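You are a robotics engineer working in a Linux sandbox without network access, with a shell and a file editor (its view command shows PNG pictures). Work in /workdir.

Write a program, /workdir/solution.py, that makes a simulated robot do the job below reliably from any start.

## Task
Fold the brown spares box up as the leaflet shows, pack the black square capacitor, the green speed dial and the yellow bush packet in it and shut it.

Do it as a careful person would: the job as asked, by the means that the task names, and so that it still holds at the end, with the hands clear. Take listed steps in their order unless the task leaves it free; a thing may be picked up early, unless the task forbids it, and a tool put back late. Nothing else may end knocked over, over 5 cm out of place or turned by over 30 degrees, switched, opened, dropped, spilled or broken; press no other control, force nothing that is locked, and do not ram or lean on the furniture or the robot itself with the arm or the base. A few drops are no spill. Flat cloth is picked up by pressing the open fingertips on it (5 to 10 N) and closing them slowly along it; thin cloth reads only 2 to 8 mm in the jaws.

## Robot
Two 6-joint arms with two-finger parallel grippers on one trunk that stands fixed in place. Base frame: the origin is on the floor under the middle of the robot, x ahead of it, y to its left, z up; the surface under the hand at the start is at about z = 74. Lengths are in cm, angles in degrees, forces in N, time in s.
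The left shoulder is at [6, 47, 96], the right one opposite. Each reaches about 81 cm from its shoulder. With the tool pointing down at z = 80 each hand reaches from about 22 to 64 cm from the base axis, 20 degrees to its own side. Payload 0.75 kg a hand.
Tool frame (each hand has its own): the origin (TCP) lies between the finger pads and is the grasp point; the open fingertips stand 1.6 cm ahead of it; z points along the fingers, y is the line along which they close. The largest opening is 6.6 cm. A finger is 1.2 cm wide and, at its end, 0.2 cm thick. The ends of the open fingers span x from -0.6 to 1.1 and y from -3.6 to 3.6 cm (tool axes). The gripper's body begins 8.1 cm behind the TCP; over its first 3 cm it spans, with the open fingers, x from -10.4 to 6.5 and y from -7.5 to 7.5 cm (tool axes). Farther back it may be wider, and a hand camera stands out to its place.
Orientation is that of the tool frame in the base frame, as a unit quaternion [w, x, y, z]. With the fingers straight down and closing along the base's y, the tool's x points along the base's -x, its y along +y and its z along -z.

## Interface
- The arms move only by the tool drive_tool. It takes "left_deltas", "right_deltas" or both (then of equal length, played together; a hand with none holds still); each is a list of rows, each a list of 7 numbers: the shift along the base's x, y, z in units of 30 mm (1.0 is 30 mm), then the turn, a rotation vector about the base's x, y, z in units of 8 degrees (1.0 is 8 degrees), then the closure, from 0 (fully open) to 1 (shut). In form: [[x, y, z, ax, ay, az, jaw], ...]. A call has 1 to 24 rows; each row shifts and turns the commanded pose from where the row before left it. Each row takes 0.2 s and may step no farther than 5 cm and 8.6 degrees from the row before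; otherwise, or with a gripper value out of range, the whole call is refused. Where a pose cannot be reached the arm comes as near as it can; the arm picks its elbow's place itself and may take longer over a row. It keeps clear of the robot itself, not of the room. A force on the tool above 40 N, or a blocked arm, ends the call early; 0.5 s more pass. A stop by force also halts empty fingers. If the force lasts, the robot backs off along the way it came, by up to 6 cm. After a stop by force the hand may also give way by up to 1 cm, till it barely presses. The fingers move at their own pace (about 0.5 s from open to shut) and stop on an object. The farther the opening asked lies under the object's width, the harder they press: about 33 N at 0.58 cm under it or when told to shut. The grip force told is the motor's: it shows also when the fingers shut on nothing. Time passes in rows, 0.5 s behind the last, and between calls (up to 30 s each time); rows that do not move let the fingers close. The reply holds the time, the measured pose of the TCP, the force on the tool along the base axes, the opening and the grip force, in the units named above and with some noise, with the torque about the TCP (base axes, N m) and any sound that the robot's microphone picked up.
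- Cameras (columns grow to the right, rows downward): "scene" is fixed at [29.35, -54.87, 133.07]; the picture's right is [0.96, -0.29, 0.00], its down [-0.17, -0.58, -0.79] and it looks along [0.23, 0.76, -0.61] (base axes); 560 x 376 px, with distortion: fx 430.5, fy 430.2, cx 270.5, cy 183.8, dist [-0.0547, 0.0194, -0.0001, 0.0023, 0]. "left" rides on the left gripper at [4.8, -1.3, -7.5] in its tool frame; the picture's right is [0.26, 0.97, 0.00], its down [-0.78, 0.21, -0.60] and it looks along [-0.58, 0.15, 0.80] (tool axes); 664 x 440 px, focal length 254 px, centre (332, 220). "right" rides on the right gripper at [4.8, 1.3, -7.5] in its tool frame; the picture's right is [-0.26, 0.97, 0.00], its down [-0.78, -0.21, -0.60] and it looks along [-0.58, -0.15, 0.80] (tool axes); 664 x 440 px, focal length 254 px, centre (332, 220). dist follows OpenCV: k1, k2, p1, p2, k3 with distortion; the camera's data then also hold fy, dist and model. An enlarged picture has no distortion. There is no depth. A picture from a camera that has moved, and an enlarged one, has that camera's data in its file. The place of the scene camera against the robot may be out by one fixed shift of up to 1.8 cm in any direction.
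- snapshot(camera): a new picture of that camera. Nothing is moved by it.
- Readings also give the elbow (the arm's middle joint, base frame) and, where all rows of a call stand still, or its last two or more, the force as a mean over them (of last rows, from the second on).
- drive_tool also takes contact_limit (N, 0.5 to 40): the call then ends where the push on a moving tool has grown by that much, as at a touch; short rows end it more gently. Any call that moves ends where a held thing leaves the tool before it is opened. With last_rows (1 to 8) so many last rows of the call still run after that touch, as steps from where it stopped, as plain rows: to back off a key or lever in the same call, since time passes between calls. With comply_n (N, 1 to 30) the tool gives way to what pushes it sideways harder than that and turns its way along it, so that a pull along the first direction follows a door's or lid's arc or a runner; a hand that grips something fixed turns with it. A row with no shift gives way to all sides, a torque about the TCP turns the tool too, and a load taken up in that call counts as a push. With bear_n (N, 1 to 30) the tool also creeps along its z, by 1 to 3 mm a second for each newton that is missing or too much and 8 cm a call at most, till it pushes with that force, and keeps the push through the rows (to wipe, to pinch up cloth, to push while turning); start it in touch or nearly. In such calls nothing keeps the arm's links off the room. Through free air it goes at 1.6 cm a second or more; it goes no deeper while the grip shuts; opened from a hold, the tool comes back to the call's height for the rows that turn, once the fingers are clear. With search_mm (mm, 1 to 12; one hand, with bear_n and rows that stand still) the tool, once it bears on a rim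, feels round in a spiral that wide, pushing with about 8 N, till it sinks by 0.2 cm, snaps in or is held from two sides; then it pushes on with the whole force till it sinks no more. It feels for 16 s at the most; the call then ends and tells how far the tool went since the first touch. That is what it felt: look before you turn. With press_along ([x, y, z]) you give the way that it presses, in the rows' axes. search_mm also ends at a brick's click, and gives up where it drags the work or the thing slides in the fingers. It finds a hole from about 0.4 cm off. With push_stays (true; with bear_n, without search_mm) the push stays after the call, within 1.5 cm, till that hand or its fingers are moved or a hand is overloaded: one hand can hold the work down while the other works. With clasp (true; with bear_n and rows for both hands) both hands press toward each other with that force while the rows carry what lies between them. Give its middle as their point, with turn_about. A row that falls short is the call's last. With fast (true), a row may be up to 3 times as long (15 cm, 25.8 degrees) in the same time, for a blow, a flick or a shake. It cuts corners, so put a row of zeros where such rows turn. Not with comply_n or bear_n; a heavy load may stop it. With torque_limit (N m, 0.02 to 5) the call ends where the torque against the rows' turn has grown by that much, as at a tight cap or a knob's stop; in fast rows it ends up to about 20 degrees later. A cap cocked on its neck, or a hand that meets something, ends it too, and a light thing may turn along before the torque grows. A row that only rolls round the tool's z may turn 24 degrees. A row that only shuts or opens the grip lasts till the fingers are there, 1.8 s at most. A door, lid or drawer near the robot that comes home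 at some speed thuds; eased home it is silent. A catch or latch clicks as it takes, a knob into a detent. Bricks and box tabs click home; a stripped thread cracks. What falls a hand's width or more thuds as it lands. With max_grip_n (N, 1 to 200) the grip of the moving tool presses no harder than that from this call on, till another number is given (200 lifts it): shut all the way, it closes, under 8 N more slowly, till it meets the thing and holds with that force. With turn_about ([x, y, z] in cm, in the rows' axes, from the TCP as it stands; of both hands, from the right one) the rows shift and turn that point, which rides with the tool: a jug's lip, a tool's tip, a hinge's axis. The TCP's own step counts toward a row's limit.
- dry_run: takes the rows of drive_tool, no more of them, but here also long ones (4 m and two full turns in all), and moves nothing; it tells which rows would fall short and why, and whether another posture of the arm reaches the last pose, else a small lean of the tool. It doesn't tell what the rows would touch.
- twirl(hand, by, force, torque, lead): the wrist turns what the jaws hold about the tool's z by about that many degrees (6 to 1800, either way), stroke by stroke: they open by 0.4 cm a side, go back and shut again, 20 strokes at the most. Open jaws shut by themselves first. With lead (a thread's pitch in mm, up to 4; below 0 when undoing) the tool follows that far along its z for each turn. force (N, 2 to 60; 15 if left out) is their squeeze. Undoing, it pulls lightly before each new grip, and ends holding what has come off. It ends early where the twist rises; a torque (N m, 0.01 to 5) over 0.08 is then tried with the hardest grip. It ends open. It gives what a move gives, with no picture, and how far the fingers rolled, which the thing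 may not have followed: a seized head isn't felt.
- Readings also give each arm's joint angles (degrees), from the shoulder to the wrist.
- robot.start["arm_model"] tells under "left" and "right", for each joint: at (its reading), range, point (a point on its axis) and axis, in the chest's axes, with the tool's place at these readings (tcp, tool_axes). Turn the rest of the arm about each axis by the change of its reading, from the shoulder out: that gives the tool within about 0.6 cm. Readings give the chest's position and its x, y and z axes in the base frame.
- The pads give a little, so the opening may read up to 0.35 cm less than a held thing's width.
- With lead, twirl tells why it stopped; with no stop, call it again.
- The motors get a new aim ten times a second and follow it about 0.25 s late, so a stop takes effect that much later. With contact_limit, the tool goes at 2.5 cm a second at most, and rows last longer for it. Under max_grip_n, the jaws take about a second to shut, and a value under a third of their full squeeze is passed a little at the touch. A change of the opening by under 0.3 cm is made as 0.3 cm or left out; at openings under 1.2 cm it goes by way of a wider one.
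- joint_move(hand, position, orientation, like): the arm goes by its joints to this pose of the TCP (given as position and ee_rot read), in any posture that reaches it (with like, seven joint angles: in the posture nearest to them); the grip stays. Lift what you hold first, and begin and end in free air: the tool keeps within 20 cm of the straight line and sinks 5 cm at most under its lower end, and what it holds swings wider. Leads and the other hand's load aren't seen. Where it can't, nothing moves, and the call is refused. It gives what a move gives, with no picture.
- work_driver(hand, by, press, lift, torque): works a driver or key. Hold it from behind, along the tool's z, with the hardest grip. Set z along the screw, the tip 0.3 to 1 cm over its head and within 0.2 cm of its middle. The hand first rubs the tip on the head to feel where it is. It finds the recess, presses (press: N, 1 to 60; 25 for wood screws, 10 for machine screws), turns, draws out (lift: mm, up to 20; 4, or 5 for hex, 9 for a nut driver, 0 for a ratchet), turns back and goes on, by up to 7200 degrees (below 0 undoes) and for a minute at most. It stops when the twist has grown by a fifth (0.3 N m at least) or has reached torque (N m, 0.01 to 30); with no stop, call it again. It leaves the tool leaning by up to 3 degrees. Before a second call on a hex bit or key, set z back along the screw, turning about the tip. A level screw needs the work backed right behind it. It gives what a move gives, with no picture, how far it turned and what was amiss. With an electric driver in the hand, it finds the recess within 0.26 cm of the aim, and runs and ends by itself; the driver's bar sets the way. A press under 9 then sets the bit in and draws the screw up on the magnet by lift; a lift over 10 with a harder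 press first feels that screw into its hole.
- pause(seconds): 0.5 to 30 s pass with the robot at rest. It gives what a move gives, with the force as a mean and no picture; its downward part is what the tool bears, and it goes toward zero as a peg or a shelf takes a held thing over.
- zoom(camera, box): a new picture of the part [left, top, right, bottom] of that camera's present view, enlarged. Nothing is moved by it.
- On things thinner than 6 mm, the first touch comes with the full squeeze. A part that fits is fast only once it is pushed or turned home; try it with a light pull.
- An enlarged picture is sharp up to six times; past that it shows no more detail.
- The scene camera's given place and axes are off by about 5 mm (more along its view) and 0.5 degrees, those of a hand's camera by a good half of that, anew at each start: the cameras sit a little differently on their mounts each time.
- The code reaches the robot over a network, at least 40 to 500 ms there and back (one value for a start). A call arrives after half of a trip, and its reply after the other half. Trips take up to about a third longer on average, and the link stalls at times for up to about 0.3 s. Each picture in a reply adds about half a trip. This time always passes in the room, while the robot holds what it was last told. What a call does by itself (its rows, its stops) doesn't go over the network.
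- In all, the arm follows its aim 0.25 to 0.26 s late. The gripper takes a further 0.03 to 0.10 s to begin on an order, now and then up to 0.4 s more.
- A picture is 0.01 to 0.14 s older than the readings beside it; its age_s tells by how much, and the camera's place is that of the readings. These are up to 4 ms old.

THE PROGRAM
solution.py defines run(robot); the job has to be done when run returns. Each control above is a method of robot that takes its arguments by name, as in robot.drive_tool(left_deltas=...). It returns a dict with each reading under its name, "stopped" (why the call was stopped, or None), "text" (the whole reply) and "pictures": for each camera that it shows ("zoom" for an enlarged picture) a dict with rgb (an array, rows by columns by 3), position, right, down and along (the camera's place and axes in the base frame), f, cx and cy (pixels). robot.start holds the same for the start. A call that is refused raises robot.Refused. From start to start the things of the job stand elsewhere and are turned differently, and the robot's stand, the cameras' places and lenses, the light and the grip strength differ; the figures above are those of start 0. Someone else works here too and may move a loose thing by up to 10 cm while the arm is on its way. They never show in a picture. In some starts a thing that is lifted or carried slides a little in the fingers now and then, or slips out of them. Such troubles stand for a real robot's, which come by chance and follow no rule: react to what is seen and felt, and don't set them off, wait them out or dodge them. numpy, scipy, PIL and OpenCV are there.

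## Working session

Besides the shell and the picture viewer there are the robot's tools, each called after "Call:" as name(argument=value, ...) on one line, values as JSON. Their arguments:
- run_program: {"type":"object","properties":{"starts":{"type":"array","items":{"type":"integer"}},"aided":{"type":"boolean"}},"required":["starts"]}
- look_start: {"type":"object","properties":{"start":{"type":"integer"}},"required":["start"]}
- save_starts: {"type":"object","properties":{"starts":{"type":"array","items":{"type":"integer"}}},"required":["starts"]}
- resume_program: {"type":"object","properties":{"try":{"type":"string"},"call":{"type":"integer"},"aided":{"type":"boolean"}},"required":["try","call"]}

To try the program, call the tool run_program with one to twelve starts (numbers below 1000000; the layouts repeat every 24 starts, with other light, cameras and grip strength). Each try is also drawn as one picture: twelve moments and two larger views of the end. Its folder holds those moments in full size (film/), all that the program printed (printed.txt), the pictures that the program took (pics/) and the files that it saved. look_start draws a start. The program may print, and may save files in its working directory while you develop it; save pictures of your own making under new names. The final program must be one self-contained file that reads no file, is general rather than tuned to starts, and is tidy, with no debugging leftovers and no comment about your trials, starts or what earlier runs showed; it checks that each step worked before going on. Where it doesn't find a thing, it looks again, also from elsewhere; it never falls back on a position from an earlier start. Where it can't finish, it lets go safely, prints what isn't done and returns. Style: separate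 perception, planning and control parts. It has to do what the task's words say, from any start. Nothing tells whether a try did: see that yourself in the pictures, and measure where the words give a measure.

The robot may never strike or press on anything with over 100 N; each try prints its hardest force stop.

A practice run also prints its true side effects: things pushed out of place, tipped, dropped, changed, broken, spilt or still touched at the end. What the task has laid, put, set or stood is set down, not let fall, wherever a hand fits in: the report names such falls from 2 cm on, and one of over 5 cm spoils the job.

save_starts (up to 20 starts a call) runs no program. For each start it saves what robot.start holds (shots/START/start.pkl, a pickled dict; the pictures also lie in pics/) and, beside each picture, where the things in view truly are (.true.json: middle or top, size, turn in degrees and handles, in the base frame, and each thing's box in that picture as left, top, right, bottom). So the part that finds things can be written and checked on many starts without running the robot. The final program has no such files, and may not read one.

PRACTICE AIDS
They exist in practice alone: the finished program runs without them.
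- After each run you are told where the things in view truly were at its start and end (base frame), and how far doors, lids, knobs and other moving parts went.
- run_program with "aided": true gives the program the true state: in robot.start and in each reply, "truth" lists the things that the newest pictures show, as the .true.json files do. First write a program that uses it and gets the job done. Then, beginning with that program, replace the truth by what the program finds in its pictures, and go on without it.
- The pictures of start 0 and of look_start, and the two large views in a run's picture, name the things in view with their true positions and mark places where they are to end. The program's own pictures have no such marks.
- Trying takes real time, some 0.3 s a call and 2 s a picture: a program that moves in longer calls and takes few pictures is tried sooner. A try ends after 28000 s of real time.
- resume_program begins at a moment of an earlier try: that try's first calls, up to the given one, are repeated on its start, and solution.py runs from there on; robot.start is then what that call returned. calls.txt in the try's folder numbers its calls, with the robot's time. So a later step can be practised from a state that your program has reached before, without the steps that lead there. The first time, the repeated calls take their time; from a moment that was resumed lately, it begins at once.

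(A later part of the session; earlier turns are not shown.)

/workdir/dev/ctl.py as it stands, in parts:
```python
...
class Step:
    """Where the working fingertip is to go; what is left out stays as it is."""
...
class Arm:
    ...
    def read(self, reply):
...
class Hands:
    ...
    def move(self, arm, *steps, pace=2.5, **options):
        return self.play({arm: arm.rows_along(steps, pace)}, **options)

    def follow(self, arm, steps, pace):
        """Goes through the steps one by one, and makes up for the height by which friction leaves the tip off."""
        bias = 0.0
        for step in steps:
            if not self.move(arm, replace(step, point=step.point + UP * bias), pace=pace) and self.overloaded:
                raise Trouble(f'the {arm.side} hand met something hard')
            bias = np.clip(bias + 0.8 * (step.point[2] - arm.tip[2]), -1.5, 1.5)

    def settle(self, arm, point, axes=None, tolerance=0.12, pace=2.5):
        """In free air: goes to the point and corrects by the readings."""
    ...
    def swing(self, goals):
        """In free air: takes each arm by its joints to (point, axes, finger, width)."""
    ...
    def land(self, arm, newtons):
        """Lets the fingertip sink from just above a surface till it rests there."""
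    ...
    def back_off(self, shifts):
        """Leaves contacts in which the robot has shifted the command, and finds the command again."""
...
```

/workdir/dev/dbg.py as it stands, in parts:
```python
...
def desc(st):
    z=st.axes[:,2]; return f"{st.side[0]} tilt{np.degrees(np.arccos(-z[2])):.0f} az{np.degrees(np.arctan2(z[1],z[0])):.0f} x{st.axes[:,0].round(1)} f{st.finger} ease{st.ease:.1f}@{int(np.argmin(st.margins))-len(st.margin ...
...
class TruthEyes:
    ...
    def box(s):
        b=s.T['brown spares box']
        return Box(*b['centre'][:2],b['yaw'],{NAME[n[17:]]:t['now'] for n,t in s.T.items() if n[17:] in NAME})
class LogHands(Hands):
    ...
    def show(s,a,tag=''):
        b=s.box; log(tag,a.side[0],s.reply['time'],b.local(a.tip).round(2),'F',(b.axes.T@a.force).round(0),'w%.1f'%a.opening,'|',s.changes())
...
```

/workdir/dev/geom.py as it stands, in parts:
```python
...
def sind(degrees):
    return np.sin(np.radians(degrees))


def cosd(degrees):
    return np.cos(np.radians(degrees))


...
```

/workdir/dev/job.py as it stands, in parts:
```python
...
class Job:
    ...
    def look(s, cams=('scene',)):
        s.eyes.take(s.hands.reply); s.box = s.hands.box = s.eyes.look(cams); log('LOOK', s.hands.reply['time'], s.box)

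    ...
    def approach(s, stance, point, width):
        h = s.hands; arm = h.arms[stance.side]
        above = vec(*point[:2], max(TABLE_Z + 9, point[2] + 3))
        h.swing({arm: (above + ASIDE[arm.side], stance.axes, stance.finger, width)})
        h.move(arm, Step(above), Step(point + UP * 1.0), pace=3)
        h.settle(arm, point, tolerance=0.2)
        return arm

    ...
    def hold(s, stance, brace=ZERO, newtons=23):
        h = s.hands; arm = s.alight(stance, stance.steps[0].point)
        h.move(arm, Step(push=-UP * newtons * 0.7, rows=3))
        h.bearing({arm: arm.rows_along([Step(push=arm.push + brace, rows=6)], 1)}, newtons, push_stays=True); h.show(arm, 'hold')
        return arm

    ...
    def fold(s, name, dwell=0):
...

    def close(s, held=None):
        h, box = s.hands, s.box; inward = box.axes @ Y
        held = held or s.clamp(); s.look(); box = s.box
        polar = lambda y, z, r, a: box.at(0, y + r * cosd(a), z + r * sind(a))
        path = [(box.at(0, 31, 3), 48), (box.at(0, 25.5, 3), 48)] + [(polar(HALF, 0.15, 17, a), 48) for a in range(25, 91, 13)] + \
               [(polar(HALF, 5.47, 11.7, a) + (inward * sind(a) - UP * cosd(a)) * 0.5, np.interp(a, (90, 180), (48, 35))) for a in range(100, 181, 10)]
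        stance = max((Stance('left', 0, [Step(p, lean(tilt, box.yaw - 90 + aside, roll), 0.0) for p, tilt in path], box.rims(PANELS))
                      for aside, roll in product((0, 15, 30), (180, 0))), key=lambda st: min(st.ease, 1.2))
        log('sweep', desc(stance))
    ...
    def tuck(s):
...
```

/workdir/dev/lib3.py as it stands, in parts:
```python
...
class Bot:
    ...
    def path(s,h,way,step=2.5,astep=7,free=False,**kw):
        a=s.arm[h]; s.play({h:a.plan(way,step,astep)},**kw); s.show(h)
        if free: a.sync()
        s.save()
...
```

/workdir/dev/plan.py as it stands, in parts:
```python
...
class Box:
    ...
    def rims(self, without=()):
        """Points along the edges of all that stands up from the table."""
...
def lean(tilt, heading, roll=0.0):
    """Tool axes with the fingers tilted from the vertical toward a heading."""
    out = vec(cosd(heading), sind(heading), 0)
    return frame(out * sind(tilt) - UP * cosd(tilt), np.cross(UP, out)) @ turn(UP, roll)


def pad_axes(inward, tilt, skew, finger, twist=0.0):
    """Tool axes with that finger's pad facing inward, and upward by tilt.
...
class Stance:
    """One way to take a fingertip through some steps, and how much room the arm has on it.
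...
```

```bash
cd /workdir; dev/L | grep -E "^(LOOK|arc|TXT|hold)" | cut -c1-150 | sed 's/front=90 top=.. inner=10.//'| tail -22 | head -18; dev/L | tail -22
```

```text
hold r 1100.0 [-5.48 16.32  0.27] F [-7. -0. 22.] w0.0 | LBE=92 RBE=96 LS=89 RS=89 IW=100 WT=79 box[41.0,-5.1] y0.0
LOOK 1100.0 box(41.0,-5.1,0)  ns=89 nfe=90 nbe=92 fs=89 ffe=90 fbe=96
LOOK 1128.5 box(41.7,-4.7,3)  ns=89 nfe=90 nbe=92 fs=89 ffe=90 fbe=96 fw=9
LOOK 1156.3 box(42.7,-4.0,7)  ns=89 nfe=90 nbe=92 fs=89 ffe=90 fbe=96 fw=42
arc l 1166.1 [ 4.7  24.23  2.01] F [ 4. -0.  3.] w6.6 | RW=157
LOOK 1179.6 box(42.8,-4.0,7)  ns=89 nfe=90 nbe=92 fs=89 ffe=90 fbe=96 fw=81
hold r 1195.3 [-2.51 17.01  0.6 ] F [-2. -9. 23.] w0.0 | RW=81 LFE=90 box[42.9,-3.7] y7.0
LOOK 1195.3 box(42.9,-3.7,7)  ns=89 nfe=90 nbe=92 fs=89 ffe=90 fbe=96 fw=81
LOOK 1222.8 box(42.7,-3.7,6)  flap=28 ns=89 nfe=90 nbe=92 fs=89 ffe=90 fbe=96 fw=81
arc l 1230.8 [ 2.95 25.92  1.66] F [-1.  3.  4.] w6.6 | FL=156
LOOK 1242.9 box(42.8,-3.7,7)  flap=80 ns=89 nfe=90 nbe=92 fs=89 ffe=90 fbe=96 fw=81
hold r 1258.7 [ 2.23 16.84  0.14] F [ 2. -7. 26.] w0.0 | LBE=81 FL=80 box[43.0,-3.4] y6.0
LOOK 1258.7 box(43.0,-3.4,6)  flap=80 ns=89 nfe=90 nbe=81 fs=89 ffe=90 fbe=96 fw=81
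LOOK 1285.6 box(43.0,-3.4,6)  flap=80 ns=89 nfe=90 nbe=81 nw=39 fs=89 ffe=90 fbe=96 fw=81
arc l 1295.1 [-5.14 22.7   1.82] F [-4. -0.  4.] w6.6 | LW=150 box[43.0,-3.3] y6.0
LOOK 1309.0 box(43.0,-3.2,6)  flap=80 ns=89 nfe=90 nbe=81 nw=77 fs=89 ffe=90 fbe=96 fw=81
LOOK 1322.7 box(43.2,-3.1,6)  flap=80 ns=89 nfe=90 nbe=81 nw=77 fs=89 ffe=90 fbe=96 fw=81
LOOK 1332.3 box(43.2,-3.5,5)  flap=80 ns=89 nfe=90 nbe=81 nw=77 fs=89 ffe=90 fbe=96 fw=81
LOOK 1352.1 box(43.3,-3.3,5) front=90 top=78 inner=102 back=26 lid=10 flap=80 ns=89 nfe=90 nbe=81 nw=77 fs=89 ffe=90 fbe=96 fw=81
steady r tilt55 az36 x[0.5 0.3 0.8] f0 ease1.4@-1
hold r 1371.1 [-6.51 -3.97  5.55] F [ 1.  1. 15.] w0.0 | LID=9 LS=91 BW=25 box[43.3,-3.3] y5.0
 l 1372.6 [-0.25 21.87 10.13] F [-0.  0. -3.] w0.0 | LID=11 LBE=88 BW=34
 l 1374.3 [-0.13 19.2  13.03] F [-0.  1. -4.] w0.0 | LID=14 BW=43
 l 1375.8 [ 0.13 15.98 15.47] F [-1.  1. -2.] w0.0 | LID=17 BW=53
 l 1377.3 [ 0.13 12.36 16.72] F [-3.  4.  1.] w0.0 | LID=19 LBE=89 BW=64
 l 1378.9 [ 0.28  8.57 17.07] F [-3.  3.  1.] w0.0 | BW=77
 l 1380.0 [ 0.33  7.13 17.  ] F [-3.  3. -1.] w0.0 | BW=82
 l 1381.3 [ 0.18  5.12 16.42] F [-3.  4.  0.] w0.0 | LBE=90 BW=89
 l 1382.5 [ 0.37  3.48 15.86] F [-4.  5.  1.] w0.0 | LID=26 BW=90
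 l 1383.8 [ 0.36  1.55 14.69] F [-4.  5.  1.] w0.0 | LID=37 box[43.3,-3.3] y5.0
 l 1385.1 [ 1.07  0.2  14.29] F [-5.  9.  7.] w0.0 | LID=40 LS=90 LW=74 LBE=96 BW=91 box[44.0,-4.1] y0.0
 r 1387.1 [-9.57 -6.35  8.83] F [ 2.  2. -3.] w0.0 | LW=73 box[44.1,-4.3] y-1.0
 r 1388.6 [ -9.55 -14.14  12.17] F [ 1.  2. -3.] w0.0 | LW=72 box[44.1,-4.4] y-1.0
LOOK 1388.6 box(44.1,-4.4,-1) front=90 top=78 inner=102 back=91 lid=40 flap=80 ns=90 nfe=90 nbe=96 nw=72 fs=89 ffe=90 fbe=96 fw=81
 l 1391.0 [ 0.17 -0.08 11.47] F [-3.  5.  4.] w0.0 | LW=71 box[44.0,-8.0] y-1.0
TXT 1396.6 ['stopped in row 24 (right hand): the force on the tool passed its limit at 49 N (the readings are from after the stop); the commanded pose is now the measured one']
    h.swing({held: (box.at(0, -15, 10), lean(55, box.yaw + 75, 180), 0, 0.0)})
    ~~~~~~~^^^^^^^^^^^^^^^^^^^^^^^^^^^^^^^^^^^^^^^^^^^^^^^^^^^^^^^^^^^^^^^^^^^
  File "/workdir/dev/ctl.py", line 197, in swing
    raise Trouble('a hand met something on its way')
```

```bash
cd /workdir
python3 - <<'E'
s=open('/workdir/dev/job.py').read()
s=s.replace('''        h.swing({held: (box.at(0, -15, 10), lean(55, box.yaw + 75, 180), 0, 0.0)})
        h.settle(held, box.at(0, -11, 7.8))''','''        h.move(held, Step(box.at(-3, -16, 14)), Step(box.at(0, -14, 12), lean(50, box.yaw + 60, 180)))
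        h.settle(held, box.at(0, -11.5, 7.8))''')
open('/workdir/dev/job.py','w').write(s)
E
cat > solution.py <<'E'
import sys; sys.path.insert(0,'/workdir/dev')
from job import *
def run(robot):
    j=s=Job(robot,'066_start20'); h=j.hands; l,r=j.left,j.right; box=j.box
    for name in ('far wing','near wing'):
        s.fold(name,dwell=0)
    s.close(); s.tuck()
E
dev/C 066_start20 1308
```

```text
746 1309.0 s drive_tool
747 1309.2 s snapshot
748 1309.5 s snapshot
749 1309.8 s snapshot
```

Call:
resume_program(try="066_start20", call=746, aided=true)

```text
start 20: the program crashed; ended at 1474 s after 100 calls; force stops 0; side effects: parcel lid is still touched; picture: runs/067_start20/film.png
truly, at the start (base frame, cm): brown spares box middle [32.2, 10.9, 74.1], turned -4.0 degrees; black square capacitor middle [59.7, 26.1, 74.9], turned -129.0 degrees; brown spares box inside top [32.2, 11.0, 74.3], turned -4.0 degrees; green speed dial middle [59.6, 6.0, 74.9], turned 142.0 degrees; yellow bush packet middle [53.8, 14.3, 74.9], turned 174.0 degrees; brown spares box inner wall middle [31.0, -5.8, 74.1], turned to -0.0 degrees (shut 90.0, open 0.0); brown spares box wall top middle [31.2, -2.9, 74.1], turned to -0.0 degrees (shut 90.0, open 0.0); brown spares box front wall middle [31.4, 0.1, 74.1], turned to -0.0 degrees (shut 90.0, open 0.0); brown spares box right front ear middle [42.2, -0.7, 74.1], turned to -0.0 degrees (shut 90.0, open 0.0); brown spares box left front ear middle [20.7, 1.0, 74.1], turned to -0.0 degrees (shut 90.0, open 0.0); brown spares box right side middle [43.0, 10.1, 74.1], turned to -0.0 degrees (shut 90.0, open 0.0); brown spares box right lid wing middle [43.6, 31.5, 74.1], turned to 0.0 degrees (shut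 90.0, open 0.0); brown spares box lid middle [33.8, 31.9, 74.1], turned to 0.0 degrees (shut 90.0, open 0.0); small folded blue t-shirt middle [40.0, -32.0, 77.1], turned -89.0 degrees; brown spares box right back ear middle [43.8, 20.8, 74.1], turned to 0.0 degrees (shut 90.0, open 0.0); brown spares box back wall middle [33.0, 21.7, 74.1], turned to -0.0 degrees (shut 90.0, open 0.0)
truly, at the end (base frame, cm): brown spares box middle [44.2, -4.6, 74.1], turned -3.0 degrees; black square capacitor middle [59.7, 26.1, 74.9], turned -129.0 degrees; brown spares box inside top [44.2, -4.4, 74.3], turned -3.0 degrees; green speed dial middle [59.6, 6.0, 74.9], turned 142.0 degrees; yellow bush packet middle [55.9, 12.8, 74.9], turned -157.0 degrees; brown spares box lid flap middle [44.2, -5.9, 82.9], turned to 80.3 degrees (shut 90.0, open 0.0); brown spares box lid middle [44.5, 2.0, 80.4], turned to 124.0 degrees (shut 90.0, open 0.0); brown spares box left lid wing middle [37.3, 1.0, 78.9], turned to 103.3 degrees (shut 90.0, open 0.0); brown spares box wall top middle [43.9, -12.4, 79.5], turned to 77.1 degrees (shut 90.0, open 0.0); brown spares box left side middle [36.0, -4.2, 76.8], turned to 88.6 degrees (shut 90.0, open 0.0); brown spares box left back ear middle [36.9, 0.7, 76.8], turned to 167.9 degrees (shut 90.0, open 0.0); brown spares box inner wall middle [43.9, -12.0, 77.0], turned to 102.0 degrees (shut 90.0, open 0.0); brown spares box right side middle [52.4, -5.0, 76.8], turned to 88.7 degrees (shut 90.0, open 0.0); brown spares box front wall middle [43.8, -12.7, 76.8], turned to 89.6 degrees (shut 90.0, open 0.0); brown spares box right back ear middle [52.0, 0.0, 76.8], turned to 167.1 degrees (shut 90.0, open 0.0); brown spares box back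 wall middle [44.7, 6.0, 75.2], turned to 23.4 degrees (shut 90.0, open 0.0)
truly, parts that move: brown spares box inner wall turns from 90 (shut) to 0 (open) degrees: -0 at the start, -0 to 102.1 on the way, 102 at the end; brown spares box wall top turns from 90 (shut) to 0 (open) degrees: -0 at the start, -0 to 78.8 on the way, 77.1 at the end; brown spares box front wall turns from 90 (shut) to 0 (open) degrees: -0 at the start, -0 to 90.4 on the way, 89.6 at the end; brown spares box right front ear turns from 90 (shut) to 0 (open) degrees: -0 at the start, -0 to -0 on the way, -0 at the end; brown spares box left front ear turns from 90 (shut) to 0 (open) degrees: -0 at the start, -0 to 89.6 on the way, 89.6 at the end; brown spares box right side turns from 90 (shut) to 0 (open) degrees: -0 at the start, -0 to 88.8 on the way, 88.7 at the end; brown spares box right lid wing turns from 90 (shut) to 0 (open) degrees: 0 at the start, 0 to 172 on the way, 105 at the end; brown spares box lid turns from 90 (shut) to 0 (open) degrees: 0 at the start, -0.5 to 124 on the way, 124 at the end
Traceback (most recent call last):
  File "solution.py", line 7, in run
    s.close(); s.tuck()
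               ~~~~~~^^
  File "/workdir/dev/job.py", line 346, in tuck
    h.move(held, Step(box.at(-3, -16, 14)), Step(box.at(0, -14, 12), lean(50, box.yaw + 60, 180)))
    ~~~~~~^^^^^^^^^^^^^^^^^^^^^^^^^^^^^^^^^^^^^^^^^^^^^^^^^^^^^^^^^^^^^^^^^^^^^^^^^^^^^^^^^^^^^^^^
  File "/workdir/dev/ctl.py", line 169, in move
    return self.play({arm: arm.rows_along(steps, pace)}, **options)
                           ~~~~~~~~~~~~~~^^^^^^^^^^^^^
  File "/workdir/dev/ctl.py", line 116, in rows_along
    q = self.solve(p0 + (p1 - p0) * share, rotation(spin * share) @ R0, self.offset)
  File "/workdir/dev/ctl.py", line 85, in solve
    raise Trouble(f'the {self.side} hand cannot reach {np.round(point, 1)}')
ctl.Trouble: the right hand cannot reach [ 40.4 -20.3  88. ]
```

```bash
cd /workdir; dev/L | grep -E "^(LOOK|arc|TXT)" | cut -c1-150 | sed 's/front=90 top=.. inner=10.//'| head -8; dev/L | tail -22
```

```text
LOOK 1309.0 box(43.0,-3.2,6)  flap=80 ns=89 nfe=90 nbe=81 nw=77 fs=89 ffe=90 fbe=96 fw=81
LOOK 1323.6 box(43.1,-3.1,6)  flap=80 ns=89 nfe=90 nbe=81 nw=77 fs=89 ffe=90 fbe=96 fw=81
arc l 1334.6 [ 4.57 24.35  0.95] F [ 2.  2. 18.] w6.5 | RW=172
LOOK 1348.6 box(43.2,-3.1,6)  flap=80 ns=89 nfe=90 nbe=81 nw=77 fs=89 ffe=90 fbe=96 fw=93
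LOOK 1364.7 box(43.4,-2.7,6)  flap=80 ns=89 nfe=90 nbe=81 nw=77 fs=89 ffe=90 fbe=96 fw=93
arc l 1378.0 [-4.8  22.99  0.85] F [-5.  4. 13.] w6.6 | LW=172
LOOK 1392.5 box(43.3,-2.8,6)  flap=80 ns=89 nfe=90 nbe=80 nw=90 fs=89 ffe=90 fbe=96 fw=93
LOOK 1406.1 box(43.4,-2.7,5)  flap=80 ns=89 nfe=90 nbe=80 nw=90 fs=89 ffe=90 fbe=96 fw=93
 r 1435.1 [-0.28 -7.66  7.04] F [ 1.  0. -1.] w4.0 | box[43.5,-2.8] y4.0
LOOK 1435.1 box(43.5,-2.8,4) front=90 top=77 inner=102 back=10 lid=30 flap=80 ns=89 nfe=90 nbe=80 nw=90 fs=89 ffe=90 fbe=96 fw=93
steady r tilt55 az35 x[0.5 0.3 0.8] f0 ease1.4@-1
hold r 1453.8 [-7.1  -3.82  5.67] F [ 1. -0. 15.] w0.0 | LBE=82 BW=9 box[43.6,-2.8] y4.0 t1
 l 1455.3 [-0.36 21.76 10.04] F [-1.  0. -3.] w0.0 | LID=38 BW=13
 l 1457.0 [-0.23 19.17 13.2 ] F [ 1.  0. -3.] w0.0 | LID=47 BW=18 box[43.6,-2.8,74.3] y4.0 t1
 l 1458.5 [-0.11 15.93 15.35] F [-1.  2. -0.] w0.0 | LID=59 BW=21
 l 1460.0 [-0.1  12.31 16.72] F [-3.  4.  1.] w0.0 | LID=71 BW=24 box[43.6,-2.8] y4.0 t1
 l 1461.5 [ 0.02  8.57 16.96] F [-2.  4.  1.] w0.0 | LID=84 LBE=83
 l 1462.7 [ 0.63  7.47 17.1 ] F [-2.  5.  2.] w0.0 | LS=88 LBE=97 RBE=97 BW=26 box[43.9,-3.2,74.3] y2.0 t1
 l 1464.0 [ 1.67  6.   17.  ] F [-2.  7.  4.] w0.0 | LID=83 LBE=118 RBE=112 BW=30 box[44.3,-3.9] y-2.0
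 l 1465.3 [ 0.55  3.27 15.57] F [-2.  5.  1.] w0.0 | LS=89 LID=95 LW=104 LBE=148 RW=105 RBE=146 BW=29 box[44.3,-3.9] y-2.0 t1
 l 1466.5 [ 0.39  1.56 14.52] F [-3.  5. -0.] w0.0 | LID=101 LBE=157 RBE=156 BW=31 box[44.3,-3.9] y-2.0
 l 1467.7 [ 0.31 -0.03 13.34] F [-2.  3.  2.] w0.0 | LS=88 LID=108 LBE=163 RBE=162
 r 1469.8 [-10.59  -6.08   8.98] F [ 1.  2. -3.] w0.0 | LID=110 LBE=162 RBE=161 box[44.2,-4.4] y-3.0
 r 1471.3 [-10.35 -13.86  12.18] F [ 1.  3. -3.] w0.0 | LS=89 BW=27 box[44.2,-4.5] y-3.0
LOOK 1471.3 box(44.2,-4.5,-3) front=90 top=77 inner=102 back=27 lid=111 flap=80 ns=89 nfe=90 nbe=162 nw=104 fs=89 ffe=90 fbe=161 fw=105
 l 1473.7 [-0.43  0.09 10.98] F [-4.  5.  2.] w0.0 | LID=124 LW=103 LBE=168 RBE=167 box[44.2,-4.6] y-3.0
    h.move(held, Step(box.at(-3, -16, 14)), Step(box.at(0, -14, 12), lean(50, box.yaw + 60, 180)))
    ~~~~~~^^^^^^^^^^^^^^^^^^^^^^^^^^^^^^^^^^^^^^^^^^^^^^^^^^^^^^^^^^^^^^^^^^^^^^^^^^^^^^^^^^^^^^^^
  File "/workdir/dev/ctl.py", line 169, in move
    return self.play({arm: arm.rows_along(steps, pace)}, **options)
```

```bash
cd /workdir
python3 - <<'E'
s=open('/workdir/dev/job.py').read()
i=s.index('    def close(s')
s=s[:i]+'''    def close(s):
        h, box = s.hands, s.box; inward = box.axes @ Y
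        best = lambda stances: max(stances, key=lambda st: min(st.ease, 1.2))
        stance = best(Stance('right', 0, [Step(box.at(-6.9, -3.7, 5.5), lean(tilt, box.yaw + heading, roll), 0.0)], box.rims())
                      for tilt, heading, roll in product((55, 60), (45, 30), (180, 0)))
        held = s.hold(stance, newtons=18); s.look(); box = s.box
        polar = lambda y, z, r, a: box.at(0, y + r * cosd(a), z + r * sind(a))
        tilt = lambda a: a * 0.6
        grip = lambda a: polar(HALF, 0.15, 20.6 + min(a, 10) * 0.04, a) + (UP * cosd(tilt(a)) - inward * sind(tilt(a))) * 1.5
        stance = best(Stance('left', 0, [Step(grip(a), pad_axes(inward, tilt(a), skew, finger), 0.0) for a in range(0, 61, 10)], box.rims(['flap']))
                      for skew, finger in product((0, 12, -12), (1, -1)))
        log('lift', desc(stance))
        arm = s.approach(stance, stance.steps[0].point, 4.0); s.look(('scene', 'left', 'right'))
        h.move(arm, Step(width=0.0, rows=8), Step(rows=3)); h.show(arm, 'pinched')
        h.verbose = True
        h.follow(arm, stance.steps[1:], 0.8); h.verbose = False
        s.robot.pause(seconds=6)
        h.move(arm, *stance.steps[-2:2:-1], Step(width=4.0, rows=5), pace=0.8); h.show(arm, 'open')
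        h.back_off({arm: -arm.axes[:, 2] * 5}); s.look(('scene', 'left')); box = s.box
        edge = lambda a, run: polar(HALF, 0.15, 20.5, a) - (inward * cosd(64) + UP * sind(64)) * run + inward * 0.6
        face = lambda r, a: polar(HALF, 5.47, r, 90 + a) + (inward * cosd(a) + UP * sind(a)) * 0.5
        path = [edge(22, 4.5) + inward * 4] + [edge(a, np.interp(a, (22, 70), (4.5, 3.5))) for a in range(22, 71, 12)] + \\
               [polar(HALF, 0.15, 12, 77), polar(HALF, 0.15, 9, 88), face(6, 10), face(9, 22)] + [face(11.7, a) for a in (35, 47, 58, 68, 76, 84, 90)]
        stance = best(Stance('left', 0, [Step(p, lean(tilt, box.yaw - 90 + aside, roll), 0.0) for p, tilt in zip(path, [48] * 11 + [46, 43, 40, 38, 36, 35])], box.rims(PANELS))
                      for aside, roll in product((0, 15, 30), (180, 0)))
        log('sweep', desc(stance))
        steps = stance.steps
        h.move(arm, Step(arm.tip + inward * 10 + UP * 2))
        h.swing({arm: (steps[0].point + UP * 9 + inward * 3, stance.axes, 0, 0.0)})
        h.settle(arm, steps[0].point, tolerance=0.3)
        h.verbose = True
        h.follow(arm, steps[1:12], 1.0)
        h.back_off({held: UP * 0.7 - held.axes[:, 2] * 5}); h.move(held, Step(held.tip - inward * 8 + UP * 3))
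        s.look(('scene', 'right')); box = s.box
        stance = best(Stance('right', 0, [Step(box.at(0, y, 7.8), lean(tilt, box.yaw + heading, roll), 0.0) for y in (-12, -6)], box.rims(PANELS))
                      for tilt, heading, roll in product((45, 40, 35), (75, 60, 45), (180, 0)))
        log('tuck', desc(stance))
        h.swing({held: (box.at(0, -14, 12), stance.axes, 0, 0.0)})
        h.settle(held, box.at(0, -12, 7.8))
        h.follow(arm, steps[12:14], 0.7)
        s.look(('scene', 'right')); box = s.box
        h.follow(held, [Step(box.at(0, y, 7.8)) for y in (-9.5, -8.5, -7.5, -6.8, -6.2)], 0.5)
        h.follow(arm, steps[14:15], 0.5)
        h.move(held, Step(held.tip - inward * 5 + UP))
        h.follow(arm, steps[15:], 0.7)
        h.land(arm, 5); h.land(arm, 12)
        h.back_off({arm: UP * 1.5}); h.move(arm, Step(arm.tip + UP * 3))
        h.verbose = False
        s.robot.snapshot(camera='right')
'''
open('/workdir/dev/job.py','w').write(s)
E
cat > solution.py <<'E'
import sys; sys.path.insert(0,'/workdir/dev')
from job import *
def run(robot):
    j=s=Job(robot,'067_start20'); h=j.hands; l,r=j.left,j.right; box=j.box
    s.close()
E
dev/C 067_start20 1392
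```

```text
793 1392.5 s drive_tool
794 1392.7 s snapshot
795 1393.0 s snapshot
796 1393.3 s snapshot
```

```bash
cd /workdir; cat solution.py; wc -l dev/*.py
```

```text
import sys; sys.path.insert(0,'/workdir/dev')
from job import *
def run(robot):
    j=s=Job(robot,'067_start20'); h=j.hands; l,r=j.left,j.right; box=j.box
    s.close()
   50 dev/chk.py
  221 dev/ctl.py
   45 dev/dbg.py
   16 dev/e1.py
   21 dev/e10.py
   40 dev/e11.py
   16 dev/e12.py
   20 dev/e13.py
   20 dev/e14.py
   12 dev/e15.py
   20 dev/e2.py
   30 dev/e3.py
   30 dev/e4.py
   30 dev/e5.py
   22 dev/e6.py
   32 dev/e7.py
   29 dev/e8.py
   20 dev/e9.py
   24 dev/geo.py
  162 dev/geom.py
  356 dev/job.py
   39 dev/kin.py
   13 dev/lay.py
   63 dev/lib0.py
   81 dev/lib1.py
   38 dev/lib2.py
  153 dev/lib3.py
   12 dev/mont.py
   38 dev/opt.py
  106 dev/plan.py
   15 dev/t.py
   14 dev/vis0.py
 1788 total
```

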